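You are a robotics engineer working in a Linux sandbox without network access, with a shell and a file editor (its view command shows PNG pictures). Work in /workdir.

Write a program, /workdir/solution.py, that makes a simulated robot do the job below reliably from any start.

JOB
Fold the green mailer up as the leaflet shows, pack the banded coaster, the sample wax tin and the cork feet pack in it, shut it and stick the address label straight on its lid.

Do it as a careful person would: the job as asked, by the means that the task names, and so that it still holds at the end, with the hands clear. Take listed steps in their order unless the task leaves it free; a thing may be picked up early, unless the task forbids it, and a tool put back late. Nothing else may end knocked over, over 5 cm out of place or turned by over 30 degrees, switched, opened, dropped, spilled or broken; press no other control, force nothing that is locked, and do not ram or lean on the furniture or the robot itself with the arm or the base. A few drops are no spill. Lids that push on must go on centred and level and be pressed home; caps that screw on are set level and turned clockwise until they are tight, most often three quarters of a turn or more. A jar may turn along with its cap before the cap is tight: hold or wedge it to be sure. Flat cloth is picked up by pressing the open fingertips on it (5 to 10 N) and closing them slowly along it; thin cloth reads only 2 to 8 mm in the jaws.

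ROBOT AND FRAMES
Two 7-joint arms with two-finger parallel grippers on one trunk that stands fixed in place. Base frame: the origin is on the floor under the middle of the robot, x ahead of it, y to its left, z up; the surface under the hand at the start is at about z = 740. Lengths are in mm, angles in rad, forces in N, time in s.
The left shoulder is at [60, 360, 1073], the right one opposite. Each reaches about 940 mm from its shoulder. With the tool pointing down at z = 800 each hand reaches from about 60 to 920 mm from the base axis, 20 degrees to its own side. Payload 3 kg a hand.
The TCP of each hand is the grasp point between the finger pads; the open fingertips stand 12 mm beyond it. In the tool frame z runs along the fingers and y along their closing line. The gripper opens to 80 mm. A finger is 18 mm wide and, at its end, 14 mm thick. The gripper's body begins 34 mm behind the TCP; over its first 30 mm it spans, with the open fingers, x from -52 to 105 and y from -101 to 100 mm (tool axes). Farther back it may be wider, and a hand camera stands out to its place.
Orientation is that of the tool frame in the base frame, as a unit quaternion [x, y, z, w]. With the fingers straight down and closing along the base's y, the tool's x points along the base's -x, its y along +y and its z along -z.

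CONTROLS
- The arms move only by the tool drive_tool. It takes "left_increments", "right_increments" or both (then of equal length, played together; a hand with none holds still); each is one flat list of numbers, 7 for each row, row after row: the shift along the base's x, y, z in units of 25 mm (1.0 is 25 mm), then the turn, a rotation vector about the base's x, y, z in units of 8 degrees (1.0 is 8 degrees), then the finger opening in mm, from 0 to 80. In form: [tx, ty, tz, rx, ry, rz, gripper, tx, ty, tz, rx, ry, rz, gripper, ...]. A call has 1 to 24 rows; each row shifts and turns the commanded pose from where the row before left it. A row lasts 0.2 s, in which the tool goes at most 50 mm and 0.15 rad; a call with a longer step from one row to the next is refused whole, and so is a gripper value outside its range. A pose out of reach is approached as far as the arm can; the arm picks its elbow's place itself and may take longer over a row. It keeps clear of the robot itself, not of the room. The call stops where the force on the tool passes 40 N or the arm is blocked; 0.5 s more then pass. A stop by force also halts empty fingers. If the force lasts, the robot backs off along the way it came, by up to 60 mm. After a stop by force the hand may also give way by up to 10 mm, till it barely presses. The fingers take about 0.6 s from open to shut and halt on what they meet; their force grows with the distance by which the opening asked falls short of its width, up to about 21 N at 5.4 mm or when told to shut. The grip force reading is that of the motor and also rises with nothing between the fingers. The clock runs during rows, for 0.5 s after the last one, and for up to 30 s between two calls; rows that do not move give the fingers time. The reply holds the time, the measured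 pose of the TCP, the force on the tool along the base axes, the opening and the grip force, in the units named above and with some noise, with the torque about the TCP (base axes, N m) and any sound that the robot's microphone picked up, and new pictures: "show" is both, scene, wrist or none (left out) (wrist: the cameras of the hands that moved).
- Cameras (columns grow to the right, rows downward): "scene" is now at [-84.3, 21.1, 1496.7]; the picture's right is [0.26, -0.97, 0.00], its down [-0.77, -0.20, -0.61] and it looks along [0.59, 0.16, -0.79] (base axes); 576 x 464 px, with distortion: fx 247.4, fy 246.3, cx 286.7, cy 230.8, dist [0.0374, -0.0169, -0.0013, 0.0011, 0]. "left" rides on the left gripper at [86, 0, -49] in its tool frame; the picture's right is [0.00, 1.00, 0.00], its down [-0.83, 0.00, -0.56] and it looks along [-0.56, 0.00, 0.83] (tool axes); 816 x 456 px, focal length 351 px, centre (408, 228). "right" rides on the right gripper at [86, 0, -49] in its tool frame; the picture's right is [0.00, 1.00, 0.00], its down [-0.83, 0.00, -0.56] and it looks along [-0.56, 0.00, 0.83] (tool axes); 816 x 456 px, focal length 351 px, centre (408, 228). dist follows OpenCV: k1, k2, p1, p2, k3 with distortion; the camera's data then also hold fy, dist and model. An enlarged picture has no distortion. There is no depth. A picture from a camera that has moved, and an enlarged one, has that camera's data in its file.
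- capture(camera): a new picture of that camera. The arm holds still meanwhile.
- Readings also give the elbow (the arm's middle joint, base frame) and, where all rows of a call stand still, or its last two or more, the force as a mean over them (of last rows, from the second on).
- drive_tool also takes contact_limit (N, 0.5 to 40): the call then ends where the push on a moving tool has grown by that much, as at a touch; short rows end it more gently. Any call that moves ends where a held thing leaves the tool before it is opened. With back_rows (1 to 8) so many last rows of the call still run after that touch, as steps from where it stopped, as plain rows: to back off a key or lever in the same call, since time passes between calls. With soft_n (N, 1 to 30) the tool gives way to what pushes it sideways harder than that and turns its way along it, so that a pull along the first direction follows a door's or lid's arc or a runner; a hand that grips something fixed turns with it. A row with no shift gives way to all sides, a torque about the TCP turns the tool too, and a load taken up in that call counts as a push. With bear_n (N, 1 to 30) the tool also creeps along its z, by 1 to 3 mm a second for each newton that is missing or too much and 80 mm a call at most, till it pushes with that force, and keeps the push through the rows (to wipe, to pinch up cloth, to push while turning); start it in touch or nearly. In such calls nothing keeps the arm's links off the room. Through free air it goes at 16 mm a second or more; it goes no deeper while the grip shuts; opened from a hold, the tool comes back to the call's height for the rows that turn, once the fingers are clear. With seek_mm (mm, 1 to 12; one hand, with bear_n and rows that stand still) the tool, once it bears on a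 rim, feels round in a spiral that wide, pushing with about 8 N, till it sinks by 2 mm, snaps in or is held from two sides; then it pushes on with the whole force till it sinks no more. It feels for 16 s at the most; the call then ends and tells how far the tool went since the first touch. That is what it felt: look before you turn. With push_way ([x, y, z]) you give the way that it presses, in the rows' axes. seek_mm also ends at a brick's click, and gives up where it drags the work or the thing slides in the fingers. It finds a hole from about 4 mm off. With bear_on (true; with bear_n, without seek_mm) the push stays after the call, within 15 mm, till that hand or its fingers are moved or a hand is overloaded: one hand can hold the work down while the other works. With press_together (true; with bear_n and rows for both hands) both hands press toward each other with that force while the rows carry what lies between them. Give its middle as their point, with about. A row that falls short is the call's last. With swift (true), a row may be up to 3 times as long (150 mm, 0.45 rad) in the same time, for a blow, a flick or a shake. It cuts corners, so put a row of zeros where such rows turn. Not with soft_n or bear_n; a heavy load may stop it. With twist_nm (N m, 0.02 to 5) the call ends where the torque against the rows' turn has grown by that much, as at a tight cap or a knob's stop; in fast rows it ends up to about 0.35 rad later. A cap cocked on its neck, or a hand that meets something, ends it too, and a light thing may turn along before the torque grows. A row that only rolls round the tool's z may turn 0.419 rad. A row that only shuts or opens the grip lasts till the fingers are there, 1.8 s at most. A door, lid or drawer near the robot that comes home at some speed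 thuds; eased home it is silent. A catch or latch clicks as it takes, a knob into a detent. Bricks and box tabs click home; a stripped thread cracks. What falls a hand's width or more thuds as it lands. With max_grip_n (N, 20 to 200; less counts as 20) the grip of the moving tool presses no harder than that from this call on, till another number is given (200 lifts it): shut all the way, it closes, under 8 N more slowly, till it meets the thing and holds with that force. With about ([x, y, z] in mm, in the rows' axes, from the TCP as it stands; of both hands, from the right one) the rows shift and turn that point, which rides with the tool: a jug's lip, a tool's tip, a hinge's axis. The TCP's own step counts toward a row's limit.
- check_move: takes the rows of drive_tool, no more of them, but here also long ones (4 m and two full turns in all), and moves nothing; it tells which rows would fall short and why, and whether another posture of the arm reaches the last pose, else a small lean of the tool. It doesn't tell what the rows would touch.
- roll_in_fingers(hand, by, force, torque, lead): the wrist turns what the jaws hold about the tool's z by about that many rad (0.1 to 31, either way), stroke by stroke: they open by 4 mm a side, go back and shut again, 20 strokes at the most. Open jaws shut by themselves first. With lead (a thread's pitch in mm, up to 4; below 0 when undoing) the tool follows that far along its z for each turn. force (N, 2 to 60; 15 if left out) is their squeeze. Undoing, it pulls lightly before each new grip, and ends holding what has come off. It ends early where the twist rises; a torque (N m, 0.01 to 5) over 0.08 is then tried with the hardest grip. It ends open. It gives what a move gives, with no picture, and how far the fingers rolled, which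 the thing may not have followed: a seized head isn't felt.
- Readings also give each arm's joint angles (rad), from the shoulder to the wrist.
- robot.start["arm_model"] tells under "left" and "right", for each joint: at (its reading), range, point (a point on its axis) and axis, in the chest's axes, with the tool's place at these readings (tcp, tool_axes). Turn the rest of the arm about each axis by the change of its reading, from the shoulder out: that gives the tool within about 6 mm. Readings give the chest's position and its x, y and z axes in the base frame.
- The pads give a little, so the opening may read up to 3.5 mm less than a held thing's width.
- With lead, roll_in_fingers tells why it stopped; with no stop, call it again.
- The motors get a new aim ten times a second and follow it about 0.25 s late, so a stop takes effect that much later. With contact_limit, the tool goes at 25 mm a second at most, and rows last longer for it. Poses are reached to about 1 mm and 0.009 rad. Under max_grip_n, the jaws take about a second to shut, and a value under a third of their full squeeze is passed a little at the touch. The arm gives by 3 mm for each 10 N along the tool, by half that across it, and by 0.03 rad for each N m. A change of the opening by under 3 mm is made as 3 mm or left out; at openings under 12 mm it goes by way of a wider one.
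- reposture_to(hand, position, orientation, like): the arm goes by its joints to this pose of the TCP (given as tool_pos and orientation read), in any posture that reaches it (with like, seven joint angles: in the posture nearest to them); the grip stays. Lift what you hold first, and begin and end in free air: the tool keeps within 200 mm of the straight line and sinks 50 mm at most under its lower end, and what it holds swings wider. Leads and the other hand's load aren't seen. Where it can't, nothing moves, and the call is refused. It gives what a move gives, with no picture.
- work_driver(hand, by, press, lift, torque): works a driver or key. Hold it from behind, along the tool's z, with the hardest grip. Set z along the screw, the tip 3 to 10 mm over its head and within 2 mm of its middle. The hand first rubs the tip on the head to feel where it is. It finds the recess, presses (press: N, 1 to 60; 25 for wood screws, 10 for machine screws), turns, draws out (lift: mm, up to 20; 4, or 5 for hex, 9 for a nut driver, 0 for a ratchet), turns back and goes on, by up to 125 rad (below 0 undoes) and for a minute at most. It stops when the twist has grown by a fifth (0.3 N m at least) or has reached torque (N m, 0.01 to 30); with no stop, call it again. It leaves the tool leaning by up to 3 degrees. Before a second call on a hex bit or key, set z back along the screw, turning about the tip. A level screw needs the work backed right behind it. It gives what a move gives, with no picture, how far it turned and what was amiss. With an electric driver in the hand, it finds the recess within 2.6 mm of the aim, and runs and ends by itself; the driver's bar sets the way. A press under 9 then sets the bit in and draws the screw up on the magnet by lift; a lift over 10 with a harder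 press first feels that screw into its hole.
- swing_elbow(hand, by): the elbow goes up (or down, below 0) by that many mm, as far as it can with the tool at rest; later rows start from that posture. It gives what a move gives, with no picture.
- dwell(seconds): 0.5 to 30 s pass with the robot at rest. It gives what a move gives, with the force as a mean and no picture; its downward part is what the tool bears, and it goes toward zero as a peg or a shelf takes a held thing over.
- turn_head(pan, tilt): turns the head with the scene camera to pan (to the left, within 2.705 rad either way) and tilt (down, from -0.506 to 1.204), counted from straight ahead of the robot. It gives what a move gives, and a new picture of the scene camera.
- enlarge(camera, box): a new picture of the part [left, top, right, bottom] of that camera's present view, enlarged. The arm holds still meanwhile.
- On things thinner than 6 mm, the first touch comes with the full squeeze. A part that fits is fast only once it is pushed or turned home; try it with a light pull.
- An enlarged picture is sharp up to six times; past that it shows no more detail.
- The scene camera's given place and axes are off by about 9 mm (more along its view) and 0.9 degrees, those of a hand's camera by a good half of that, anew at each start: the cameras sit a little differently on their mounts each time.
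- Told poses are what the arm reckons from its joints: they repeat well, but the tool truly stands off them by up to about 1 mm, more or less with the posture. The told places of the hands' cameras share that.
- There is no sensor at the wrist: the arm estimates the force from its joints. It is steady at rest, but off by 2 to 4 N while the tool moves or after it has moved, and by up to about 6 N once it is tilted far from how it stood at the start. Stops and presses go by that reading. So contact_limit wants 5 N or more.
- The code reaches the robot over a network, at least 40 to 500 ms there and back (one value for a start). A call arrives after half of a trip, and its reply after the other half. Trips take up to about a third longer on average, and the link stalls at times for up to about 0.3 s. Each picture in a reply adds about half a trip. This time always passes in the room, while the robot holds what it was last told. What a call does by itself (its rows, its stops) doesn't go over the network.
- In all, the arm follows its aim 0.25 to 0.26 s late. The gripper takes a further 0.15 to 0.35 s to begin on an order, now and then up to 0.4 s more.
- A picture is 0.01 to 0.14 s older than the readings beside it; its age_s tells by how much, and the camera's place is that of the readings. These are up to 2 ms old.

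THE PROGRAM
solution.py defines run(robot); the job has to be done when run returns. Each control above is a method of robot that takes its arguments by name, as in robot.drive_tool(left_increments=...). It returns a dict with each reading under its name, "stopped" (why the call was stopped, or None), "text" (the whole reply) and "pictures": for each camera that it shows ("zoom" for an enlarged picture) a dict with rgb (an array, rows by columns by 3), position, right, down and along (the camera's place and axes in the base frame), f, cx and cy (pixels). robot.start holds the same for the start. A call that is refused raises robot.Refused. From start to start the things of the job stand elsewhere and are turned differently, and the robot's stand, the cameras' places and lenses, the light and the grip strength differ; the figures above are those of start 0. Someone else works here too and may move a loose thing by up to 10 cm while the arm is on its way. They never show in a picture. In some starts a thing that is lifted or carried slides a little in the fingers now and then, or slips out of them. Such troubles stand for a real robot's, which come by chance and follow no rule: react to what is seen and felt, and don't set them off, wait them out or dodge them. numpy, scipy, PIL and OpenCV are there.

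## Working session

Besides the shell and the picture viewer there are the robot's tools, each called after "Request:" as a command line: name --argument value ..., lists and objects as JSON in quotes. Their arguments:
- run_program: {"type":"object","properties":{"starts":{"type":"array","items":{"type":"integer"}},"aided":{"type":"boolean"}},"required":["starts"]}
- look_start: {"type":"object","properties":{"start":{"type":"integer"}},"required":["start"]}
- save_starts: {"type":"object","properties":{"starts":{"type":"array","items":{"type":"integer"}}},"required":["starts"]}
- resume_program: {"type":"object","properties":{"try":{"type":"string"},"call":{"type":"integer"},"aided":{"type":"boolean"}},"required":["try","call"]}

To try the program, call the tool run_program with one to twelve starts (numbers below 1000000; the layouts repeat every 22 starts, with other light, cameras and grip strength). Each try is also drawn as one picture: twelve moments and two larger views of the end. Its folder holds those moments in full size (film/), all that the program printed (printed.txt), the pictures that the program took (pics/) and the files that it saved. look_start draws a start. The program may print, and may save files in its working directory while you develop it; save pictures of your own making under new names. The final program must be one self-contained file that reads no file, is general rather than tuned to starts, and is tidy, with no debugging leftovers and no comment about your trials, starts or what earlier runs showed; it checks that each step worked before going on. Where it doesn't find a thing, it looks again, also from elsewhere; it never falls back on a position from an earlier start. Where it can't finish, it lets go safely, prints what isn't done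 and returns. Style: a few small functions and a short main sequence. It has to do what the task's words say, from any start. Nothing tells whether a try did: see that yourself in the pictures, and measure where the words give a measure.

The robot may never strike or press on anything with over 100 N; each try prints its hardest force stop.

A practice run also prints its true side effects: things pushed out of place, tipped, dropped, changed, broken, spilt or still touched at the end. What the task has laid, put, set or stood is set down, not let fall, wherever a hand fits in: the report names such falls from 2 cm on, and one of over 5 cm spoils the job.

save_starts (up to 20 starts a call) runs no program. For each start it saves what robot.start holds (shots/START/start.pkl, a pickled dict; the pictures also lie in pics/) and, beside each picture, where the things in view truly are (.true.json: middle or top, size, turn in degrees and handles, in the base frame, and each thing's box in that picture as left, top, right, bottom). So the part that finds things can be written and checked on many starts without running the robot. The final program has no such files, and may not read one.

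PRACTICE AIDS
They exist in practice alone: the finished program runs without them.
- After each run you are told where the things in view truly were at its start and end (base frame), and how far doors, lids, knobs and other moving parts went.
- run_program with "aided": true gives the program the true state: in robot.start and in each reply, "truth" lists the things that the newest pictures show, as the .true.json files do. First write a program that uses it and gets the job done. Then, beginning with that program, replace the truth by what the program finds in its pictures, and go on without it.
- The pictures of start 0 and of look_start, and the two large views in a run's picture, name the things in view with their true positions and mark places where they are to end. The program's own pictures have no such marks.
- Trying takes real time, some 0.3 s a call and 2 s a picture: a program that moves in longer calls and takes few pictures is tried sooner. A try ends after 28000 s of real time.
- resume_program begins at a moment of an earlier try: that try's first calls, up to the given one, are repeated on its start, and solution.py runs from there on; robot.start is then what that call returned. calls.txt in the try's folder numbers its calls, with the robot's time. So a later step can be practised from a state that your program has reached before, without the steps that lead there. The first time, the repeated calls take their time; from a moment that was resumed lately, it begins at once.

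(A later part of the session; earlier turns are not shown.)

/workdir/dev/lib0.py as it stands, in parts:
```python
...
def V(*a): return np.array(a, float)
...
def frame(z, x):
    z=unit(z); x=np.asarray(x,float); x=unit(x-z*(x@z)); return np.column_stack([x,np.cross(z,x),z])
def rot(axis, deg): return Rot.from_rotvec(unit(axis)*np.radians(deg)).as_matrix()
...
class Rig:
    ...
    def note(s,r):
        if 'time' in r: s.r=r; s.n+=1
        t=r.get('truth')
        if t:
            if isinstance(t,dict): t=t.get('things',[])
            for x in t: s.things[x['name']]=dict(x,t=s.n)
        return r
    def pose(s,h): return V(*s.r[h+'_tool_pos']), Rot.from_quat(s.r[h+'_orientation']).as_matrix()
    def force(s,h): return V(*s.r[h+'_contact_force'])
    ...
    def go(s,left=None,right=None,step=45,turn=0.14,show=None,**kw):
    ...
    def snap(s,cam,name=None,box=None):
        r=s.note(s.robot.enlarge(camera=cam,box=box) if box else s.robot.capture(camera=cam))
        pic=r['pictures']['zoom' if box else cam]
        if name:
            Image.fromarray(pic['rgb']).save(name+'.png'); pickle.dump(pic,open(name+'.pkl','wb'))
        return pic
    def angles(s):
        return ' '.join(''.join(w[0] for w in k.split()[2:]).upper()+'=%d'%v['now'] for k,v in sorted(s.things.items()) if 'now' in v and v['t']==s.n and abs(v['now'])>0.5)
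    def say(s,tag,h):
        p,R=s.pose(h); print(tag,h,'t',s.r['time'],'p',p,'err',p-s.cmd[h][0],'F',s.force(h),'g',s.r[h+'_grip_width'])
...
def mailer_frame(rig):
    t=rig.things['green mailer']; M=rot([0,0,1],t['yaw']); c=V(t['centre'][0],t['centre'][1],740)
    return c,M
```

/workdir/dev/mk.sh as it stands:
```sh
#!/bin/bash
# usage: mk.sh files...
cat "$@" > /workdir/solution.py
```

Request:
run_program --starts '[1]' --aided true

```text
start 1: the program ran to its end; ended at 47 s after 55 calls; force stops 0; side effects: pk box is still touched; picture: runs/007_start1/film.png
truly, at the start (base frame, mm): green mailer middle [410.0, 85.0, 741.0], turned -99.0 degrees; banded coaster middle [322.0, 318.0, 791.0], turned -90.0 degrees; green mailer inside top [414.0, 84.0, 743.0], turned -99.0 degrees; sample wax tin middle [341.0, 425.0, 748.0], turned -175.0 degrees; cork feet pack middle [503.0, 432.0, 748.0], turned 126.0 degrees; address label middle [426.0, -325.0, 815.0], turned -77.0 degrees; green mailer left inner wall middle [443.0, 292.0, 741.0], turned to 0.0 degrees (shut 90.0, open 0.0); green mailer left wall top middle [437.0, 257.0, 741.0], turned to 0.0 degrees (shut 90.0, open 0.0); coaster stand middle [322.0, 318.0, 748.0], turned -80.0 degrees; green mailer tuck flap middle [693.0, 40.0, 741.0], turned to -0.0 degrees (shut 90.0, open 0.0); green mailer right lid wing middle [584.0, -61.0, 741.0], turned to 0.0 degrees (shut 90.0, open 0.0); green mailer left outer wall middle [432.0, 220.0, 741.0], turned to 0.0 degrees (shut 90.0, open 0.0); green mailer lid middle [601.0, 55.0, 741.0], turned to -0.0 degrees (shut 90.0, open 0.0); green mailer left front ear middle [335.0, 227.0, 741.0], turned to -0.0 degrees (shut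 90.0, open 0.0); green mailer left back ear middle [525.0, 197.0, 741.0], turned to 0.0 degrees (shut 90.0, open 0.0); mailer leaflet middle [650.0, -335.0, 873.0], turned -94.0 degrees
truly, at the end (base frame, mm): green mailer middle [414.0, 84.0, 741.0], turned -98.0 degrees; banded coaster middle [322.0, 318.0, 791.0], turned -90.0 degrees; green mailer inside top [418.0, 84.0, 743.0], turned -98.0 degrees; sample wax tin middle [341.0, 425.0, 748.0], turned -175.0 degrees; cork feet pack middle [503.0, 432.0, 748.0], turned 126.0 degrees; address label middle [426.0, -325.0, 815.0], turned -77.0 degrees; green mailer left outer wall middle [433.0, 220.0, 742.0], turned to 0.7 degrees (shut 90.0, open 0.0); green mailer right front ear middle [302.0, -30.0, 742.0], turned to -0.0 degrees (shut 90.0, open 0.0); green mailer left back ear middle [527.0, 199.0, 742.0], turned to 0.7 degrees (shut 90.0, open 0.0); green mailer left wall top middle [438.0, 257.0, 742.0], turned to -0.0 degrees (shut 90.0, open 0.0); green mailer front wall middle [318.0, 97.0, 742.0], turned to -0.0 degrees (shut 90.0, open 0.0); green mailer back wall middle [511.0, 71.0, 741.0], turned to 0.0 degrees (shut 90.0, open 0.0); green mailer left inner wall middle [443.0, 293.0, 743.0], turned to -0.0 degrees (shut 90.0, open 0.0); green mailer left front ear middle [336.0, 225.0, 742.0], turned to 0.2 degrees (shut 90.0, open 0.0); green mailer right outer wall middle [396.0, -51.0, 742.0], turned to 0.1 degrees (shut 90.0, open 0.0); green mailer left lid wing middle [623.0, 174.0, 742.0], turned to 0.5 degrees (shut 90.0, open 0.0)
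truly, parts that move: green mailer left inner wall turns from 90 (shut) to 0 (open) degrees: 0 at the start, 0 to 0 on the way, -0 at the end; green mailer left wall top turns from 90 (shut) to 0 (open) degrees: 0 at the start, 0 to 0 on the way, -0 at the end; green mailer tuck flap turns from 90 (shut) to 0 (open) degrees: -0 at the start, -0 to -0 on the way, -0 at the end; green mailer right lid wing turns from 90 (shut) to 0 (open) degrees: 0 at the start, 0 to 0 on the way, 0 at the end; green mailer left outer wall turns from 90 (shut) to 0 (open) degrees: 0 at the start, 0 to 0.8 on the way, 0.7 at the end; green mailer lid turns from 90 (shut) to 0 (open) degrees: -0 at the start, -0 to -0 on the way, -0 at the end; green mailer left front ear turns from 90 (shut) to 0 (open) degrees: -0 at the start, -0 to 0.2 on the way, 0.2 at the end; green mailer left back ear turns from 90 (shut) to 0 (open) degrees: 0 at the start, 0 to 0.7 on the way, 0.7 at the end
hold left t 5.8 p [453.6 169.7 757.4] err [-0.1  0.4  9.5] F [-7.5 -0.2 27.1] g 0.0
side
down right t 8.6 p [255.3  27.4 752.2] err [-0.7 -1.   0.5] F [-1.8  0.6  6. ] g 0.0
    push  [411.0, 85.0, 741.0] -99.0 0 F [-1.  -3.9  2.2] L [ 1.7 -6.3 26.2]
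    3 FW=1 [411.0, 85.0, 741.0] -99.0 0 F [-0.3 -2.1  2.9] L [ 1.7 -6.9 27. ]
    8 FW=1 [411.0, 85.0, 741.0] -99.0 0 F [ 0.8 -1.4 -0.8] L [ 1.5 -6.5 26.4]
    16 FW=1 [411.0, 85.0, 741.0] -99.0 0 F [ 1.2 -0.3 -0.1] L [ 1.4 -6.8 26.6]
    rel FW=1 [411.0, 85.0, 741.0] -99.0 0 F [-1.   2.2  3.1] L [ 1.6 -6.6 26.6]
pad
down right t 19.8 p [305.8  19.6 757.5] err [-0.6 -1.   9.8] F [-6.  -7.6 28.4] g 79.1
    push FW=1 [412.0, 85.0, 741.0] -99.0 0 F [  8.5 -16.1  30.7] L [ 0.6 -5.  24.9]
    3 FW=1 [413.0, 85.0, 741.0] -98.0 0 F [  5.9 -12.6  21.7] L [ 0.3 -4.6 24.8]
    8 FW=1 [413.0, 85.0, 741.0] -98.0 0 F [ 2.8 -5.5  9.7] L [-0.  -4.5 25. ]
    16 FW=1 [413.0, 85.0, 741.0] -98.0 0 F [-1.7 -2.1  1. ] L [ 0.1 -4.7 25.5]
    rel FW=1 [413.0, 85.0, 741.0] -98.0 0 F [0.8 0.4 3.1] L [ 0.1 -4.5 25.4]
back
down right t 29.6 p [254.2  25.3 752.4] err [-0.9 -1.1  0.7] F [-0.2  0.7  4.5] g 0.0
    push FW=1 [414.0, 85.0, 741.0] -98.0 0 F [ 0.9 -6.6  0.5] L [ 0.  -4.4 25.4]
    3 FW=3 [414.0, 85.0, 741.0] -98.0 0 F [ 0.6 -1.2  0.9] L [ 0.  -4.3 25.3]
    8 FW=6 LBE=0 LOW=0 [414.0, 85.0, 743.0] -98.0 1 F [-0.1 -2.8 -2.4] L [ 0.3 -5.  26.9]
    16 LBE=0 LOW=0 [414.0, 85.0, 741.0] -98.0 0 F [-1.7 -0.6  2.2] L [ 0.5 -3.7 25. ]
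    rel LBE=0 LOW=0 [414.0, 85.0, 741.0] -98.0 0 F [0.3 1.  0.2] L [ 0.2 -4.  25.5]
side over
down right t 41.0 p [264.   24.2 755.1] err [-0.4 -1.   1.5] F [-0.6  1.3  2.7] g 0.0
    push LBE=0 LOW=0 [414.0, 84.0, 741.0] -98.0 0 F [ 0.  -4.6  2.5] L [ 0.3 -3.5 25.3]
    3 LBE=0 LOW=0 [414.0, 84.0, 741.0] -98.0 0 F [ 0.9 -0.5 -0.8] L [ 0.5 -3.1 24.3]
    8 LBE=0 LOW=0 [414.0, 84.0, 741.0] -98.0 0 F [-0.4 -2.5  0.4] L [ 0.3 -3.5 25.2]
    16 LBE=0 LOW=0 [414.0, 84.0, 741.0] -98.0 0 F [-1.1 -0.1  1.3] L [ 0.1 -3.7 25.7]
    rel LBE=0 LOW=0 [414.0, 84.0, 741.0] -98.0 0 F [0.9 0.4 2.8] L [ 0.1 -3.3 25.1]
```

```bash
cd /workdir; cat > dev/e3.py <<'EOF'
def run(robot):
    g=Rig(robot)
    F={}
    def upd(): F['c'],F['M']=mailer_frame(g)
    upd()
    W=lambda *a: F['c']+F['M']@V(*a)
    def P(tip,z,x,grip=0,off=(0,0,12)):
        R=F['M']@frame(z,x); return (W(*tip)-R@V(*off),R,grip)
    def look(tag):
        g.snap('right'); t=g.things['green mailer']
        print('   ',tag,g.angles(),t['centre'],t['yaw'],t['tilt'],'F',F['M'].T@g.force('right'),'L',F['M'].T@g.force('left'), 'err',F['M'].T@(g.pose('right')[0]-g.cmd['right'][0]))
    zl=[0.5,0,-0.866]
    hold=lambda h:P((-40,0,h),zl,[1,0,0],80,(-9,0,12))
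    g.go(left=[hold(120)],right=[P((30,-143,200),[0,0,-1],[0,-1,0])])
    g.go(left=[hold(12)])
    g.go(left=[hold(-5)],step=5); g.say('hold','left')
    L=66.4
    s,c=np.sin(np.radians(15)),np.cos(np.radians(15))
    name,z,x,grip,off='back',[0,0,-1],[1,0,0],0,(0,-14,12)
    def arc(a,press,dz=0): 
        a=np.radians(a); return P((25,-63.8-(L-press)*np.cos(a),L*np.sin(a)+dz),z,x,grip,off)
    name,z,x,grip,off='side',[0,0,-1],[0,-1,0],0,(-9,0,12)
    g.go(right=[arc(0,-4,140)]);g.go(right=[arc(0,-4,8)]); g.go(right=[arc(0,-4,-0.3)],step=4); g.say('down','right')
    g.go(right=[arc(0,4.0,-0.3)],step=3); look('push')
    for a in (2,4,8,12,16,24,32):
        g.go(right=[arc(a,4.0)],step=3); look(a)
    g.go(right=[arc(32,-10)],step=5); look('rel')
    g.snap('scene','s',[220,170,340,270])
EOF
dev/mk.sh dev/lib0.py dev/e3.py
```

```text
(no output)
```

Request:
run_program --starts '[1]' --aided true

```text
start 1: the program ran to its end; ended at 21 s after 25 calls; force stops 1, the hardest at 48 N; side effects: pk box is still touched; picture: runs/008_start1/film.png
truly, at the start (base frame, mm): green mailer middle [410.0, 85.0, 741.0], turned -99.0 degrees; banded coaster middle [322.0, 318.0, 791.0], turned -90.0 degrees; green mailer inside top [414.0, 84.0, 743.0], turned -99.0 degrees; sample wax tin middle [341.0, 425.0, 748.0], turned -175.0 degrees; cork feet pack middle [503.0, 432.0, 748.0], turned 126.0 degrees; address label middle [426.0, -325.0, 815.0], turned -77.0 degrees; green mailer left inner wall middle [443.0, 292.0, 741.0], turned to 0.0 degrees (shut 90.0, open 0.0); green mailer left wall top middle [437.0, 257.0, 741.0], turned to 0.0 degrees (shut 90.0, open 0.0); coaster stand middle [322.0, 318.0, 748.0], turned -80.0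 degrees; green mailer tuck flap middle [693.0, 40.0, 741.0], turned to -0.0 degrees (shut 90.0, open 0.0); green mailer right lid wing middle [584.0, -61.0, 741.0], turned to 0.0 degrees (shut 90.0, open 0.0); green mailer left outer wall middle [432.0, 220.0, 741.0], turned to 0.0 degrees (shut 90.0, open 0.0); green mailer lid middle [601.0, 55.0, 741.0], turned to -0.0 degrees (shut 90.0, open 0.0); green mailer left front ear middle [335.0, 227.0, 741.0], turned to -0.0 degrees (shut 90.0, open 0.0); green mailer left back ear middle [525.0, 197.0, 741.0], turned to 0.0 degrees (shut 90.0, open 0.0); mailer leaflet middle [650.0, -335.0, 873.0], turned -94.0 degrees
truly, at the end (base frame, mm): green mailer middle [410.0, 85.0, 741.0], turned -99.0 degrees; banded coaster middle [322.0, 318.0, 791.0], turned -90.0 degrees; green mailer inside top [414.0, 84.0, 743.0], turned -99.0 degrees; sample wax tin middle [341.0, 425.0, 748.0], turned -175.0 degrees; cork feet pack middle [503.0, 432.0, 748.0], turned 126.0 degrees; address label middle [426.0, -325.0, 815.0], turned -77.0 degrees; green mailer left outer wall middle [432.0, 220.0, 741.0], turned to 0.0 degrees (shut 90.0, open 0.0); green mailer front wall middle [314.0, 100.0, 741.0], turned to 0.0 degrees (shut 90.0, open 0.0); green mailer back wall middle [507.0, 70.0, 741.0], turned to 0.0 degrees (shut 90.0, open 0.0); green mailer left front ear middle [335.0, 227.0, 742.0], turned to 0.0 degrees (shut 90.0, open 0.0); green mailer left back ear middle [525.0, 197.0, 741.0], turned to 0.0 degrees (shut 90.0, open 0.0); green mailer left wall top middle [437.0, 257.0, 742.0], turned to -0.0 degrees (shut 90.0, open 0.0); green mailer left inner wall middle [443.0, 292.0, 742.0], turned to -0.0 degrees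 (shut 90.0, open 0.0); green mailer right outer wall middle [389.0, -50.0, 741.0], turned to 0.0 degrees (shut 90.0, open 0.0); green mailer right front ear middle [295.0, -27.0, 742.0], turned to -0.0 degrees (shut 90.0, open 0.0); green mailer right back ear middle [485.0, -57.0, 742.0], turned to 0.0 degrees (shut 90.0, open 0.0)
truly, parts that move: green mailer left inner wall turns from 90 (shut) to 0 (open) degrees: 0 at the start, 0 to 0 on the way, -0 at the end; green mailer left wall top turns from 90 (shut) to 0 (open) degrees: 0 at the start, 0 to 0 on the way, -0 at the end; green mailer tuck flap turns from 90 (shut) to 0 (open) degrees: -0 at the start, -0 to -0 on the way, -0 at the end; green mailer right lid wing turns from 90 (shut) to 0 (open) degrees: 0 at the start, 0 to 0 on the way, 0 at the end; green mailer left outer wall turns from 90 (shut) to 0 (open) degrees: 0 at the start, 0 to 0 on the way, 0 at the end; green mailer lid turns from 90 (shut) to 0 (open) degrees: -0 at the start, -0 to -0 on the way, -0 at the end; green mailer left front ear turns from 90 (shut) to 0 (open) degrees: -0 at the start, -0 to -0 on the way, 0 at the end; green mailer left back ear turns from 90 (shut) to 0 (open) degrees: 0 at the start, 0 to 0 on the way, 0 at the end
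STOP stopped in row 9 (left hand): the force on the tool passed its limit at 48 N (the readings are from after the stop) (hand on the other arm); the commanded pose is now the measured one
hold left t 7.4 p [415.3 123.6 757.7] err [-0.7  0.9  7.8] F [-6.5  1.5 24.1] g 79.3
down right t 10.1 p [365.1  37.1 973.2] err [100.4 -45.6 221.5] F [ 1.1 -0.2  2.1] g 0.0
    push  [410.0, 85.0, 741.0] -99.0 0 F [-1.7 -1.6  2.2] L [-0.5 -6.5 23.5] err [ 29.  106.7 220.9]
    2  [410.0, 85.0, 741.0] -99.0 0 F [-0.9 -1.4  3. ] L [-0.2 -6.4 24.1] err [ 28.9 106.7 221.1]
    4  [410.0, 85.0, 741.0] -99.0 0 F [-1.   0.6  0.5] L [-0.3 -6.1 23.6] err [ 28.9 106.  221.3]
    8  [410.0, 85.0, 741.0] -99.0 0 F [0.2 0.1 0.9] L [-0.2 -6.4 23.7] err [ 29.  107.1 220.7]
    12  [410.0, 85.0, 741.0] -99.0 0 F [-0.2 -0.7  2.1] L [-0.2 -6.2 23.8] err [ 29.1 106.6 220.8]
    16  [410.0, 85.0, 741.0] -99.0 0 F [ 0.1 -1.1  1.8] L [-0.2 -6.3 23.7] err [ 28.8 106.6 221.3]
    24  [410.0, 85.0, 741.0] -99.0 0 F [-0.9  0.2  0. ] L [-0.1 -6.3 23.3] err [ 29.  106.5 221.2]
    32  [410.0, 85.0, 741.0] -99.0 0 F [-1.4 -0.2 -0.6] L [ 0.1 -6.4 23.6] err [ 29.6 106.3 220.6]
    rel  [410.0, 85.0, 741.0] -99.0 0 F [0.5 0.3 2. ] L [ 0.2 -6.2 23.8] err [ 29.3 106.4 220.6]
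```

```bash
cd /workdir; python3 - <<'EOF'
s=open('dev/lib0.py').read()
s=s.replace("""                break
        return r""","""                break
            extra=[l for l in r['text'].split('\\n') if not l.startswith(('time','left_','right_','chest','head','left joints','right joints'))]
            if extra: print('NOTE',extra)
        for h in rows:
            if np.linalg.norm(s.pose(h)[0]-s.cmd[h][0])>16: print('SHORT',h,s.pose(h)[0]-s.cmd[h][0]); s.cmd[h]=s.pose(h)
        return r""")
open('dev/lib0.py','w').write(s)
s=open('dev/e3.py').read()
s=s.replace("g.go(left=[hold(120)],right=[P((30,-143,200),[0,0,-1],[0,-1,0])])","g.go(right=[P((125,-143,250),[0,0,-1],[0,-1,0])]); g.go(right=[P((60,-143,60),[0,0,-1],[0,-1,0])]); g.go(left=[hold(120)])")
s=s.replace("g.go(right=[arc(0,-4,140)]);","").replace("P((25,","P((45,").replace("P((-40,0,h)","P((-50,0,h)")
open('dev/e3.py','w').write(s)
EOF
dev/mk.sh dev/lib0.py dev/e3.py
```

```text
(no output)
```

Request:
run_program --starts '[1]' --aided true

```text
start 1: the program ran to its end; ended at 23 s after 26 calls; force stops 0; side effects: pk box is still touched; picture: runs/009_start1/film.png
truly, at the start (base frame, mm): green mailer middle [410.0, 85.0, 741.0], turned -99.0 degrees; banded coaster middle [322.0, 318.0, 791.0], turned -90.0 degrees; green mailer inside top [414.0, 84.0, 743.0], turned -99.0 degrees; sample wax tin middle [341.0, 425.0, 748.0], turned -175.0 degrees; cork feet pack middle [503.0, 432.0, 748.0], turned 126.0 degrees; address label middle [426.0, -325.0, 815.0], turned -77.0 degrees; green mailer left inner wall middle [443.0, 292.0, 741.0], turned to 0.0 degrees (shut 90.0, open 0.0); green mailer left wall top middle [437.0, 257.0, 741.0], turned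 to 0.0 degrees (shut 90.0, open 0.0); coaster stand middle [322.0, 318.0, 748.0], turned -80.0 degrees; green mailer tuck flap middle [693.0, 40.0, 741.0], turned to -0.0 degrees (shut 90.0, open 0.0); green mailer right lid wing middle [584.0, -61.0, 741.0], turned to 0.0 degrees (shut 90.0, open 0.0); green mailer left outer wall middle [432.0, 220.0, 741.0], turned to 0.0 degrees (shut 90.0, open 0.0); green mailer lid middle [601.0, 55.0, 741.0], turned to -0.0 degrees (shut 90.0, open 0.0); green mailer left front ear middle [335.0, 227.0, 741.0], turned to -0.0 degrees (shut 90.0, open 0.0); green mailer left back ear middle [525.0, 197.0, 741.0], turned to 0.0 degrees (shut 90.0, open 0.0); mailer leaflet middle [650.0, -335.0, 873.0], turned -94.0 degrees
truly, at the end (base frame, mm): green mailer middle [412.0, 85.0, 741.0], turned -99.0 degrees; banded coaster middle [322.0, 318.0, 791.0], turned -90.0 degrees; green mailer inside top [415.0, 84.0, 743.0], turned -99.0 degrees; sample wax tin middle [341.0, 425.0, 748.0], turned -175.0 degrees; cork feet pack middle [503.0, 432.0, 748.0], turned 126.0 degrees; address label middle [426.0, -325.0, 815.0], turned -77.0 degrees; green mailer front wall middle [315.0, 99.0, 742.0], turned to 1.1 degrees (shut 90.0, open 0.0); green mailer left outer wall middle [432.0, 220.0, 741.0], turned to 0.0 degrees (shut 90.0, open 0.0); green mailer right front ear middle [297.0, -28.0, 742.0], turned to 0.0 degrees (shut 90.0, open 0.0); green mailer back wall middle [508.0, 70.0, 741.0], turned to 0.0 degrees (shut 90.0, open 0.0); green mailer left front ear middle [336.0, 227.0, 742.0], turned to 0.0 degrees (shut 90.0, open 0.0); green mailer left back ear middle [526.0, 198.0, 742.0], turned to 0.0 degrees (shut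 90.0, open 0.0); green mailer left wall top middle [438.0, 257.0, 742.0], turned to -0.0 degrees (shut 90.0, open 0.0); green mailer left inner wall middle [443.0, 293.0, 742.0], turned to -0.0 degrees (shut 90.0, open 0.0); green mailer right outer wall middle [391.0, -51.0, 741.0], turned to 0.0 degrees (shut 90.0, open 0.0); green mailer right wall top middle [385.0, -87.0, 742.0], turned to -0.0 degrees (shut 90.0, open 0.0)
truly, parts that move: green mailer left inner wall turns from 90 (shut) to 0 (open) degrees: 0 at the start, 0 to 0 on the way, -0 at the end; green mailer left wall top turns from 90 (shut) to 0 (open) degrees: 0 at the start, 0 to 0 on the way, -0 at the end; green mailer tuck flap turns from 90 (shut) to 0 (open) degrees: -0 at the start, -0 to -0 on the way, -0 at the end; green mailer right lid wing turns from 90 (shut) to 0 (open) degrees: 0 at the start, 0 to 0 on the way, 0 at the end; green mailer left outer wall turns from 90 (shut) to 0 (open) degrees: 0 at the start, 0 to 0 on the way, 0 at the end; green mailer lid turns from 90 (shut) to 0 (open) degrees: -0 at the start, -0 to -0 on the way, -0 at the end; green mailer left front ear turns from 90 (shut) to 0 (open) degrees: -0 at the start, -0 to -0 on the way, 0 at the end; green mailer left back ear turns from 90 (shut) to 0 (open) degrees: 0 at the start, 0 to 0 on the way, 0 at the end
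hold left t 9.7 p [417.7 132.  757.8] err [ 0.2 -0.6  7.9] F [-6.1 -0.6 24.8] g 80.0
down right t 11.8 p [260.1  62.8 752.4] err [-1.4 -0.2  0.7] F [ 0.2 -0.2  2.3] g 0.0
    push  [411.0, 85.0, 741.0] -99.0 0 F [ 1.8 -5.3  2.6] L [ 1.  -4.9 24.4] err [ 0.6 -3.5  0.5]
    2 FW=1 [411.0, 85.0, 741.0] -99.0 0 F [ 1.6 -7.3  2.2] L [ 1.2 -4.2 24.1] err [ 0.8 -3.3 -0.5]
    4 FW=3 [411.0, 85.0, 741.0] -99.0 0 F [-0.1 -5.9  0.9] L [ 1.1 -3.9 24. ] err [ 0.8 -2.7 -0.7]
    8 FW=1 [411.0, 85.0, 741.0] -99.0 0 F [-1.3  0.4  3.3] L [ 0.9 -3.9 24.2] err [ 0.9 -0.5  0.5]
    12 FW=1 [411.0, 85.0, 741.0] -99.0 0 F [-1.   0.  -0.3] L [ 1.1 -4.2 24.2] err [ 0.6 -0.7  0.2]
    16 FW=1 [411.0, 85.0, 741.0] -99.0 0 F [-0.8  1.3  0.2] L [ 1.1 -4.  24.2] err [ 0.4 -1.3  0.3]
    24 FW=1 [412.0, 85.0, 741.0] -99.0 0 F [ 0.1 -0.4  1.3] L [ 1.  -4.  24.3] err [ 0.7 -0.7 -0. ]
    32 FW=1 [412.0, 85.0, 741.0] -99.0 0 F [ 1.3 -0.1  1.3] L [ 1.6 -3.9 23.9] err [ 0.4 -0.9  1. ]
    rel FW=1 [412.0, 85.0, 741.0] -99.0 0 F [1.1 2.2 1.1] L [ 0.8 -3.7 23.7] err [ 0.8 -0.7 -0.3]
```

```bash
cd /workdir; cat > dev/e3.py <<'EOF'
def run(robot):
    g=Rig(robot)
    F={}
    def upd(): F['c'],F['M']=mailer_frame(g)
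    upd()
    W=lambda *a: F['c']+F['M']@V(*a)
    def P(tip,z,x,grip=0,off=(0,0,12)):
        R=F['M']@frame(z,x); return (W(*tip)-R@V(*off),R,grip)
    def look(tag):
        g.snap('right'); t=g.things['green mailer']
        print('   ',tag,g.angles(),t['centre'],t['yaw'],t['tilt'],'F',F['M'].T@g.force('right'),'L',F['M'].T@g.force('left'), 'err',F['M'].T@(g.pose('right')[0]-g.cmd['right'][0]))
    zl=[0.5,0,-0.866]
    hold=lambda h:P((-50,0,h),zl,[1,0,0],80,(-9,0,12))
    g.go(right=[P((125,-143,250),[0,0,-1],[0,-1,0])]); g.go(right=[P((60,-143,60),[0,0,-1],[0,-1,0])]); g.go(left=[hold(120)])
    g.go(left=[hold(12)])
    g.go(left=[hold(-7)],step=5); g.say('hold','left')
    L=66.4
    def arc(a,press,dz=0): 
        a=np.radians(a); return P((45,-63.8-(L-press)*np.cos(a),L*np.sin(a)+dz),z,x,grip,off)
    name,z,x,grip,off='side',[0,0,-1],[0,-1,0],0,(-9,0,12)
    g.go(right=[arc(0,-4,8)]); g.go(right=[arc(0,-4,-0.3)],step=4); g.say('down','right')
    g.go(right=[arc(0,9.0,-0.3)],step=3); look('push')
    for a in (2,4,8,12,16,24,32):
        g.go(right=[arc(a,9.0)],step=3); look(a)
    g.go(right=[arc(32,-10)],step=5); look('rel')
    g.snap('scene','s',[220,170,340,270])
EOF
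dev/mk.sh dev/lib0.py dev/e3.py
```

```text
(no output)
```

Request:
run_program --starts '[1]' --aided true

```text
start 1: the program ran to its end; ended at 24 s after 26 calls; force stops 1, the hardest at 40 N; side effects: pk box is still touched; picture: runs/010_start1/film.png
truly, at the start (base frame, mm): green mailer middle [410.0, 85.0, 741.0], turned -99.0 degrees; banded coaster middle [322.0, 318.0, 791.0], turned -90.0 degrees; green mailer inside top [414.0, 84.0, 743.0], turned -99.0 degrees; sample wax tin middle [341.0, 425.0, 748.0], turned -175.0 degrees; cork feet pack middle [503.0, 432.0, 748.0], turned 126.0 degrees; address label middle [426.0, -325.0, 815.0], turned -77.0 degrees; green mailer left inner wall middle [443.0, 292.0, 741.0], turned to 0.0 degrees (shut 90.0, open 0.0); green mailer left wall top middle [437.0, 257.0, 741.0], turned to 0.0 degrees (shut 90.0, open 0.0); coaster stand middle [322.0, 318.0, 748.0], turned -80.0 degrees; green mailer tuck flap middle [693.0, 40.0, 741.0], turned to -0.0 degrees (shut 90.0, open 0.0); green mailer right lid wing middle [584.0, -61.0, 741.0], turned to 0.0 degrees (shut 90.0, open 0.0); green mailer left outer wall middle [432.0, 220.0, 741.0], turned to 0.0 degrees (shut 90.0, open 0.0); green mailer lid middle [601.0, 55.0, 741.0], turned to -0.0 degrees (shut 90.0, open 0.0); green mailer left front ear middle [335.0, 227.0, 741.0], turned to -0.0 degrees (shut 90.0, open 0.0); green mailer left back ear middle [525.0, 197.0, 741.0], turned to 0.0 degrees (shut 90.0, open 0.0); mailer leaflet middle [650.0, -335.0, 873.0], turned -94.0 degrees
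truly, at the end (base frame, mm): green mailer middle [419.0, 85.0, 741.0], turned -98.0 degrees; banded coaster middle [322.0, 318.0, 791.0], turned -90.0 degrees; green mailer inside top [423.0, 85.0, 743.0], turned -98.0 degrees; sample wax tin middle [341.0, 425.0, 748.0], turned -175.0 degrees; cork feet pack middle [503.0, 432.0, 748.0], turned 126.0 degrees; address label middle [426.0, -325.0, 815.0], turned -77.0 degrees; green mailer front wall middle [322.0, 98.0, 742.0], turned to 0.6 degrees (shut 90.0, open 0.0); green mailer left outer wall middle [437.0, 221.0, 742.0], turned to 0.0 degrees (shut 90.0, open 0.0); green mailer right front ear middle [306.0, -30.0, 742.0], turned to 0.0 degrees (shut 90.0, open 0.0); green mailer back wall middle [516.0, 73.0, 741.0], turned to -0.0 degrees (shut 90.0, open 0.0); green mailer left front ear middle [340.0, 226.0, 742.0], turned to 0.0 degrees (shut 90.0, open 0.0); green mailer left wall top middle [441.0, 258.0, 742.0], turned to -0.0 degrees (shut 90.0, open 0.0); green mailer left back ear middle [531.0, 200.0, 742.0], turned to 0.0 degrees (shut 90.0, open 0.0); green mailer left inner wall middle [446.0, 294.0, 742.0], turned to -0.0 degrees (shut 90.0, open 0.0); green mailer right outer wall middle [401.0, -50.0, 741.0], turned to 0.0 degrees (shut 90.0, open 0.0); green mailer right wall top middle [396.0, -87.0, 741.0], turned to 0.0 degrees (shut 90.0, open 0.0)
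truly, parts that move: green mailer left inner wall turns from 90 (shut) to 0 (open) degrees: 0 at the start, 0 to 0 on the way, -0 at the end; green mailer left wall top turns from 90 (shut) to 0 (open) degrees: 0 at the start, 0 to 0 on the way, -0 at the end; green mailer tuck flap turns from 90 (shut) to 0 (open) degrees: -0 at the start, -0 to -0 on the way, -0 at the end; green mailer right lid wing turns from 90 (shut) to 0 (open) degrees: 0 at the start, 0 to 0 on the way, 0 at the end; green mailer left outer wall turns from 90 (shut) to 0 (open) degrees: 0 at the start, 0 to 0 on the way, 0 at the end; green mailer lid turns from 90 (shut) to 0 (open) degrees: -0 at the start, -0 to -0 on the way, -0 at the end; green mailer left front ear turns from 90 (shut) to 0 (open) degrees: -0 at the start, -0 to -0 on the way, 0 at the end; green mailer left back ear turns from 90 (shut) to 0 (open) degrees: 0 at the start, 0 to 0 on the way, 0 at the end
hold left t 9.7 p [418.3 132.5 757.7] err [ 0.8 -0.1  9.8] F [-6.9 -0.7 31.2] g 80.0
down right t 11.8 p [260.8  62.9 752.2] err [-0.7 -0.1  0.5] F [-1.7 -0.6  1.5] g 0.0
STOP stopped in row 5 (left hand): the force on the tool passed its limit at 40 N (the readings are from after the stop); the commanded pose is now the measured one
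    push  [413.0, 85.0, 741.0] -98.0 0 F [ 1.2 -0.9  4. ] L [ 0.5 -0.4  0.5] err [0. 0. 0.]
NOTE ['stops so far: 1, the hardest at 40 N']
    2  [419.0, 85.0, 741.0] -98.0 0 F [-0.5 -1.9  3.3] L [ 0.2 -0.6  0.9] err [ 0.   0.1 -0.4]
NOTE ['stops so far: 1, the hardest at 40 N']
    4 FW=0 [419.0, 85.0, 741.0] -98.0 0 F [-0.6 -1.5  2.2] L [ 0.4 -1.   0.7] err [ 0.  -0.  -0.4]
NOTE ['stops so far: 1, the hardest at 40 N']
    8 FW=0 [419.0, 85.0, 741.0] -98.0 0 F [-0.4  1.1  0.9] L [ 0.3 -1.1  0.9] err [-0.2  0.2 -0.7]
NOTE ['stops so far: 1, the hardest at 40 N']
    12 FW=0 [419.0, 85.0, 741.0] -98.0 0 F [-1.5 -0.9  1.6] L [ 0.4 -1.5  0.8] err [-0.5  0.2 -0.2]
NOTE ['stops so far: 1, the hardest at 40 N']
    16 FW=0 [419.0, 85.0, 741.0] -98.0 0 F [-0.3  0.2  0.9] L [ 0.4 -1.3  0.5] err [ 0.5  0.5 -0.7]
NOTE ['stops so far: 1, the hardest at 40 N']
    24 FW=0 [419.0, 85.0, 741.0] -98.0 0 F [-1.6 -1.  -0.1] L [ 0.6 -1.1  0.6] err [-0.5 -0.3 -0.7]
NOTE ['stops so far: 1, the hardest at 40 N']
    32 FW=0 [419.0, 85.0, 741.0] -98.0 0 F [ 1.5 -1.5  1.1] L [ 0.5 -0.8  0.3] err [-0.   0.6 -1. ]
NOTE ['stops so far: 1, the hardest at 40 N']
    rel FW=0 [419.0, 85.0, 741.0] -98.0 0 F [-0.2  1.4  3. ] L [ 0.6 -1.   0.9] err [-0.4 -0.7 -0.3]
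```

```bash
cd /workdir; sed -i "s/'left joints','right joints'))/'left joints','right joints','stops so'))/" dev/lib0.py; cat > dev/e3.py <<'EOF'
def run(robot):
    g=Rig(robot)
    F={}
    def upd(): F['c'],F['M']=mailer_frame(g)
    upd()
    W=lambda *a: F['c']+F['M']@V(*a)
    def P(tip,z,x,grip=0,off=(0,0,12)):
        R=F['M']@frame(z,x); return (W(*tip)-R@V(*off),R,grip)
    def look(tag):
        g.snap('right'); t=g.things['green mailer']
        print('   ',tag,g.angles(),t['centre'],t['yaw'],t['tilt'],'F',F['M'].T@g.force('right'),'L',F['M'].T@g.force('left'), 'err',F['M'].T@(g.pose('right')[0]-g.cmd['right'][0]))
    zl=[0.57,0,-0.82]
    hold=lambda h:P((-35,0,h),zl,[1,0,0],80,(-9,0,12))
    g.go(right=[P((125,-143,250),[0,0,-1],[0,-1,0])]); g.go(right=[P((120,-110,60),[0,0,-1],[1,0,0])]); g.go(left=[hold(120)])
    g.go(left=[hold(12)])
    g.go(left=[hold(-5)],step=5); g.say('hold','left')
    L=66.4
    def arc(a,press,dz=0): 
        a=np.radians(a); return P((80,-63.8-(L-press)*np.cos(a),L*np.sin(a)+dz),z,x,grip,off)
    name,z,x,grip,off='pad',[0,0.06,-1],[1,0,0],80,(0,40,12)
    g.go(right=[arc(0,-4,12)]); g.go(right=[arc(0,-4,0.5)],step=4); g.say('down','right')
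    g.go(right=[arc(0,5.0,0.5)],step=3); look('push')
    for a in (2,4,8,12,16,24,32):
        g.go(right=[arc(a,5.0)],step=3); look(a)
    g.go(right=[arc(32,-10)],step=5); look('rel')
    g.snap('scene','s',[220,170,340,270])
EOF
dev/mk.sh dev/lib0.py dev/e3.py
```

```text
(no output)
```

Request:
run_program --starts '[1]' --aided true

```text
start 1: the program ran to its end; ended at 25 s after 26 calls; force stops 1, the hardest at 44 N; side effects: pk box is still touched; picture: runs/011_start1/film.png
truly, at the start (base frame, mm): green mailer middle [410.0, 85.0, 741.0], turned -99.0 degrees; banded coaster middle [322.0, 318.0, 791.0], turned -90.0 degrees; green mailer inside top [414.0, 84.0, 743.0], turned -99.0 degrees; sample wax tin middle [341.0, 425.0, 748.0], turned -175.0 degrees; cork feet pack middle [503.0, 432.0, 748.0], turned 126.0 degrees; address label middle [426.0, -325.0, 815.0], turned -77.0 degrees; green mailer left inner wall middle [443.0, 292.0, 741.0], turned to 0.0 degrees (shut 90.0, open 0.0); green mailer left wall top middle [437.0, 257.0, 741.0], turned to 0.0 degrees (shut 90.0, open 0.0); coaster stand middle [322.0, 318.0, 748.0], turned -80.0 degrees; green mailer tuck flap middle [693.0, 40.0, 741.0], turned to -0.0 degrees (shut 90.0, open 0.0); green mailer right lid wing middle [584.0, -61.0, 741.0], turned to 0.0 degrees (shut 90.0, open 0.0); green mailer left outer wall middle [432.0, 220.0, 741.0], turned to 0.0 degrees (shut 90.0, open 0.0); green mailer lid middle [601.0, 55.0, 741.0], turned to -0.0 degrees (shut 90.0, open 0.0); green mailer left front ear middle [335.0, 227.0, 741.0], turned to -0.0 degrees (shut 90.0, open 0.0); green mailer left back ear middle [525.0, 197.0, 741.0], turned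 to 0.0 degrees (shut 90.0, open 0.0); mailer leaflet middle [650.0, -335.0, 873.0], turned -94.0 degrees
truly, at the end (base frame, mm): green mailer middle [414.0, 85.0, 741.0], turned -98.0 degrees; banded coaster middle [322.0, 318.0, 791.0], turned -90.0 degrees; green mailer inside top [418.0, 84.0, 743.0], turned -98.0 degrees; sample wax tin middle [341.0, 425.0, 748.0], turned -175.0 degrees; cork feet pack middle [503.0, 432.0, 748.0], turned 126.0 degrees; address label middle [426.0, -325.0, 815.0], turned -77.0 degrees; green mailer right front ear middle [301.0, -30.0, 742.0], turned to 0.0 degrees (shut 90.0, open 0.0); green mailer front wall middle [317.0, 98.0, 742.0], turned to 0.1 degrees (shut 90.0, open 0.0); green mailer left outer wall middle [432.0, 221.0, 742.0], turned to 0.0 degrees (shut 90.0, open 0.0); green mailer back wall middle [510.0, 72.0, 741.0], turned to 0.0 degrees (shut 90.0, open 0.0); green mailer right outer wall middle [395.0, -51.0, 742.0], turned to 0.0 degrees (shut 90.0, open 0.0); green mailer left front ear middle [336.0, 225.0, 742.0], turned to 0.0 degrees (shut 90.0, open 0.0); green mailer left back ear middle [526.0, 200.0, 742.0], turned to 0.0 degrees (shut 90.0, open 0.0); green mailer left wall top middle [437.0, 257.0, 742.0], turned to -0.0 degrees (shut 90.0, open 0.0); green mailer right inner wall middle [385.0, -123.0, 742.0], turned to -0.0 degrees (shut 90.0, open 0.0); green mailer left inner wall middle [442.0, 293.0, 742.0], turned to -0.0 degrees (shut 90.0, open 0.0)
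truly, parts that move: green mailer left inner wall turns from 90 (shut) to 0 (open) degrees: 0 at the start, 0 to 0 on the way, -0 at the end; green mailer left wall top turns from 90 (shut) to 0 (open) degrees: 0 at the start, 0 to 0 on the way, -0 at the end; green mailer tuck flap turns from 90 (shut) to 0 (open) degrees: -0 at the start, -0 to -0 on the way, -0 at the end; green mailer right lid wing turns from 90 (shut) to 0 (open) degrees: 0 at the start, 0 to 0 on the way, 0 at the end; green mailer left outer wall turns from 90 (shut) to 0 (open) degrees: 0 at the start, 0 to 0 on the way, 0 at the end; green mailer lid turns from 90 (shut) to 0 (open) degrees: -0 at the start, -0 to -0 on the way, -0 at the end; green mailer left front ear turns from 90 (shut) to 0 (open) degrees: -0 at the start, -0 to -0 on the way, 0 at the end; green mailer left back ear turns from 90 (shut) to 0 (open) degrees: 0 at the start, 0 to 0 on the way, 0 at the end
hold left t 11.2 p [415.8 119.2 757.8] err [0.4 0.2 7.8] F [-4.8  0.6 26. ] g 80.0
down right t 13.4 p [303.3  20.8 755.6] err [-0.4 -0.   0.7] F [-0.7 -0.8  4.5] g 79.7
STOP stopped in row 3 (left hand): the force on the tool passed its limit at 44 N (the readings are from after the stop); the commanded pose is now the measured one
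    push  [412.0, 85.0, 741.0] -98.0 0 F [-0.3  0.7  2.3] L [-1.2  1.   1.1] err [0. 0. 0.]
    2  [414.0, 85.0, 741.0] -98.0 0 F [ 0.4 -4.6  1. ] L [-1.6  1.3  2.6] err [ 0.6 -1.1  0.3]
    4  [414.0, 85.0, 741.0] -98.0 0 F [-0.9  0.3 -0.1] L [-1.2  1.4  2.7] err [0.1 0.2 0.2]
    8  [414.0, 85.0, 741.0] -98.0 0 F [-1.3  0.3  1.3] L [-1.2  1.4  2.7] err [ 0.1 -0.6  0.3]
    12  [414.0, 85.0, 741.0] -98.0 0 F [-1.   0.   2.3] L [-1.2  1.9  2.1] err [-0.1 -0.5  0.1]
    16  [414.0, 85.0, 741.0] -98.0 0 F [ 0.2 -0.3 -0.3] L [-1.2  1.5  1.8] err [-0.5 -0.4 -0.1]
    24  [414.0, 85.0, 741.0] -98.0 0 F [-1.9 -0.2  0.9] L [-1.   1.5  2.1] err [-0.2 -0.5  0.6]
    32  [414.0, 85.0, 741.0] -98.0 0 F [ 1.5 -1.2  0.1] L [-1.5  0.9  2.7] err [ 0.1 -0.9  0. ]
    rel  [414.0, 85.0, 741.0] -98.0 0 F [0.2 0.5 0. ] L [-0.9  1.3  2.2] err [-0.  -0.7  0.2]
```

```bash
cd /workdir; cat >> dev/lib0.py <<'EOF'
import sys
def to_file(): sys.stdout=open('log.txt','w',buffering=1)
PIV={'left outer wall':(-103.2,0),'right outer wall':(103.2,0),'front wall':(0,-63.8),'back wall':(0,63.8)}
FLAT={'left wall top':(-170.2,0,'left outer wall'),'right wall top':(170.2,0,'right outer wall')}
def mailer_frame(rig):
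    t=rig.things['green mailer']; n=t['t']
    A=[(0,0)]; B=[t['centre'][:2]]
    for k,a in PIV.items():
        x=rig.things.get('green mailer '+k)
        if x and x['t']==n: A.append(a); B.append(x['pivot'][:2])
    for k,a in FLAT.items():
        x=rig.things.get('green mailer '+k); y=rig.things.get('green mailer '+a[2])
        if x and y and x['t']==n==y['t'] and abs(y['now'])<2: A.append(a[:2]); B.append(x['pivot'][:2])
    A=np.array(A,float); B=np.array(B,float); a=A-A.mean(0); b=B-B.mean(0)
    yaw=t['yaw']
    if len(A)>2:
        y2=np.degrees(np.arctan2((a[:,0]*b[:,1]-a[:,1]*b[:,0]).sum(),(a*b).sum())); yaw=np.clip(y2,yaw-0.5,yaw+0.5)
    M=rot([0,0,1],yaw); c=B.mean(0)-M[:2,:2]@A.mean(0)
    return V(c[0],c[1],740),M
EOF
cat > dev/e3.py <<'EOF'
def run(robot):
    to_file()
    g=Rig(robot)
    F={}
    def upd(): F['c'],F['M']=mailer_frame(g)
    upd()
    W=lambda *a: F['c']+F['M']@V(*a)
    def P(tip,z,x,grip=0,off=(0,0,12)):
        R=F['M']@frame(z,x); return (W(*tip)-R@V(*off),R,grip)
    def look(tag):
        g.snap('right'); t=g.things['green mailer']
        print('   ',tag,g.angles(),t['centre'],t['yaw'],t['tilt'],'F',F['M'].T@g.force('right'),'L',F['M'].T@g.force('left'), 'err',F['M'].T@(g.pose('right')[0]-g.cmd['right'][0]))
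    zl=[0.57,0,-0.82]
    hold=lambda h:P((-25,0,h),zl,[1,0,0],80,(-9,0,12))
    g.go(right=[P((125,-143,250),[0,0,-1],[0,-1,0])]); g.go(right=[P((120,-110,60),[0,0,-1],[1,0,0])]); g.go(left=[hold(120)])
    g.go(left=[hold(12)])
    g.go(left=[hold(-2.5)],step=5); g.say('hold','left')
    L=66.4
    def arc(a,press,dz=0): 
        a=np.radians(a); return P((75,-63.8-(L-press)*np.cos(a),L*np.sin(a)+dz),z,x,grip,off)
    for name,z,x,grip,off,dz,press,step in [('back',[0,0,-1],[1,0,0],0,(0,-14,12),-0.3,2,3),
                                 ('back',[0,0,-1],[1,0,0],0,(0,-14,12),-0.3,2,12),
                                 ('pad',[0,0.06,-1],[1,0,0],80,(0,40,12),0.3,2,3),
                                 ('pad',[0,0.06,-1],[1,0,0],80,(0,40,12),0.3,2,12),]:
        upd(); print(name,press,step)
        g.go(right=[arc(0,-4,30)]); g.go(right=[arc(0,-4,8)]); g.go(right=[arc(0,-4,dz)],step=4); g.say('down','right')
        g.go(right=[arc(0,0,dz)],step=2); look('touch')
        g.go(right=[arc(0,press,dz)],step=1); look('push')
        for a in (4,8,16,30) if step<5 else (16,30):
            g.go(right=[arc(a,press)],step=step); look(a)
        g.go(right=[arc(30,-10)],step=5); look('rel')
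        if g.things['green mailer front wall']['now']>4: break
EOF
dev/mk.sh dev/lib0.py dev/e3.py
```

```text
(no output)
```

Request:
run_program --starts '[1]' --aided true

```text
start 1: the program ran to its end; ended at 55 s after 65 calls; force stops 2, the hardest at 40 N; side effects: pk box is still touched; picture: runs/012_start1/film.png
truly, at the start (base frame, mm): green mailer middle [410.0, 85.0, 741.0], turned -99.0 degrees; banded coaster middle [322.0, 318.0, 791.0], turned -90.0 degrees; green mailer inside top [414.0, 84.0, 743.0], turned -99.0 degrees; sample wax tin middle [341.0, 425.0, 748.0], turned -175.0 degrees; cork feet pack middle [503.0, 432.0, 748.0], turned 126.0 degrees; address label middle [426.0, -325.0, 815.0], turned -77.0 degrees; green mailer left inner wall middle [443.0, 292.0, 741.0], turned to 0.0 degrees (shut 90.0, open 0.0); green mailer left wall top middle [437.0, 257.0, 741.0], turned to 0.0 degrees (shut 90.0, open 0.0); coaster stand middle [322.0, 318.0, 748.0], turned -80.0 degrees; green mailer tuck flap middle [693.0, 40.0, 741.0], turned to -0.0 degrees (shut 90.0, open 0.0); green mailer right lid wing middle [584.0, -61.0, 741.0], turned to 0.0 degrees (shut 90.0, open 0.0); green mailer left outer wall middle [432.0, 220.0, 741.0], turned to 0.0 degrees (shut 90.0, open 0.0); green mailer lid middle [601.0, 55.0, 741.0], turned to -0.0 degrees (shut 90.0, open 0.0); green mailer left front ear middle [335.0, 227.0, 741.0], turned to -0.0 degrees (shut 90.0, open 0.0); green mailer left back ear middle [525.0, 197.0, 741.0], turned to 0.0 degrees (shut 90.0, open 0.0); mailer leaflet middle [650.0, -335.0, 873.0], turned -94.0 degrees
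truly, at the end (base frame, mm): green mailer middle [422.0, 85.0, 741.0], turned -97.0 degrees; banded coaster middle [322.0, 318.0, 791.0], turned -90.0 degrees; green mailer inside top [426.0, 85.0, 743.0], turned -97.0 degrees; sample wax tin middle [341.0, 425.0, 748.0], turned -175.0 degrees; cork feet pack middle [503.0, 432.0, 748.0], turned 126.0 degrees; address label middle [426.0, -325.0, 815.0], turned -77.0 degrees; green mailer right front ear middle [311.0, -31.0, 742.0], turned to 0.0 degrees (shut 90.0, open 0.0); green mailer front wall middle [326.0, 97.0, 742.0], turned to 1.2 degrees (shut 90.0, open 0.0); green mailer back wall middle [519.0, 73.0, 741.0], turned to -0.0 degrees (shut 90.0, open 0.0); green mailer left outer wall middle [439.0, 221.0, 742.0], turned to 0.0 degrees (shut 90.0, open 0.0); green mailer right outer wall middle [406.0, -51.0, 742.0], turned to 0.0 degrees (shut 90.0, open 0.0); green mailer left front ear middle [342.0, 224.0, 742.0], turned to 0.0 degrees (shut 90.0, open 0.0); green mailer left back ear middle [533.0, 201.0, 742.0], turned to 0.0 degrees (shut 90.0, open 0.0); green mailer left wall top middle [443.0, 258.0, 742.0], turned to 0.0 degrees (shut 90.0, open 0.0); green mailer right inner wall middle [397.0, -124.0, 742.0], turned to -0.0 degrees (shut 90.0, open 0.0); green mailer right back ear middle [502.0, -54.0, 742.0], turned to 0.0 degrees (shut 90.0, open 0.0)
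truly, parts that move: green mailer left inner wall turns from 90 (shut) to 0 (open) degrees: 0 at the start, 0 to 0 on the way, 0 at the end; green mailer left wall top turns from 90 (shut) to 0 (open) degrees: 0 at the start, 0 to 0 on the way, 0 at the end; green mailer tuck flap turns from 90 (shut) to 0 (open) degrees: -0 at the start, -0 to -0 on the way, -0 at the end; green mailer right lid wing turns from 90 (shut) to 0 (open) degrees: 0 at the start, 0 to 0 on the way, 0 at the end; green mailer left outer wall turns from 90 (shut) to 0 (open) degrees: 0 at the start, 0 to 0 on the way, 0 at the end; green mailer lid turns from 90 (shut) to 0 (open) degrees: -0 at the start, -0 to -0 on the way, -0 at the end; green mailer left front ear turns from 90 (shut) to 0 (open) degrees: -0 at the start, -0 to -0 on the way, 0 at the end; green mailer left back ear turns from 90 (shut) to 0 (open) degrees: 0 at the start, 0 to 0 on the way, 0 at the end
```

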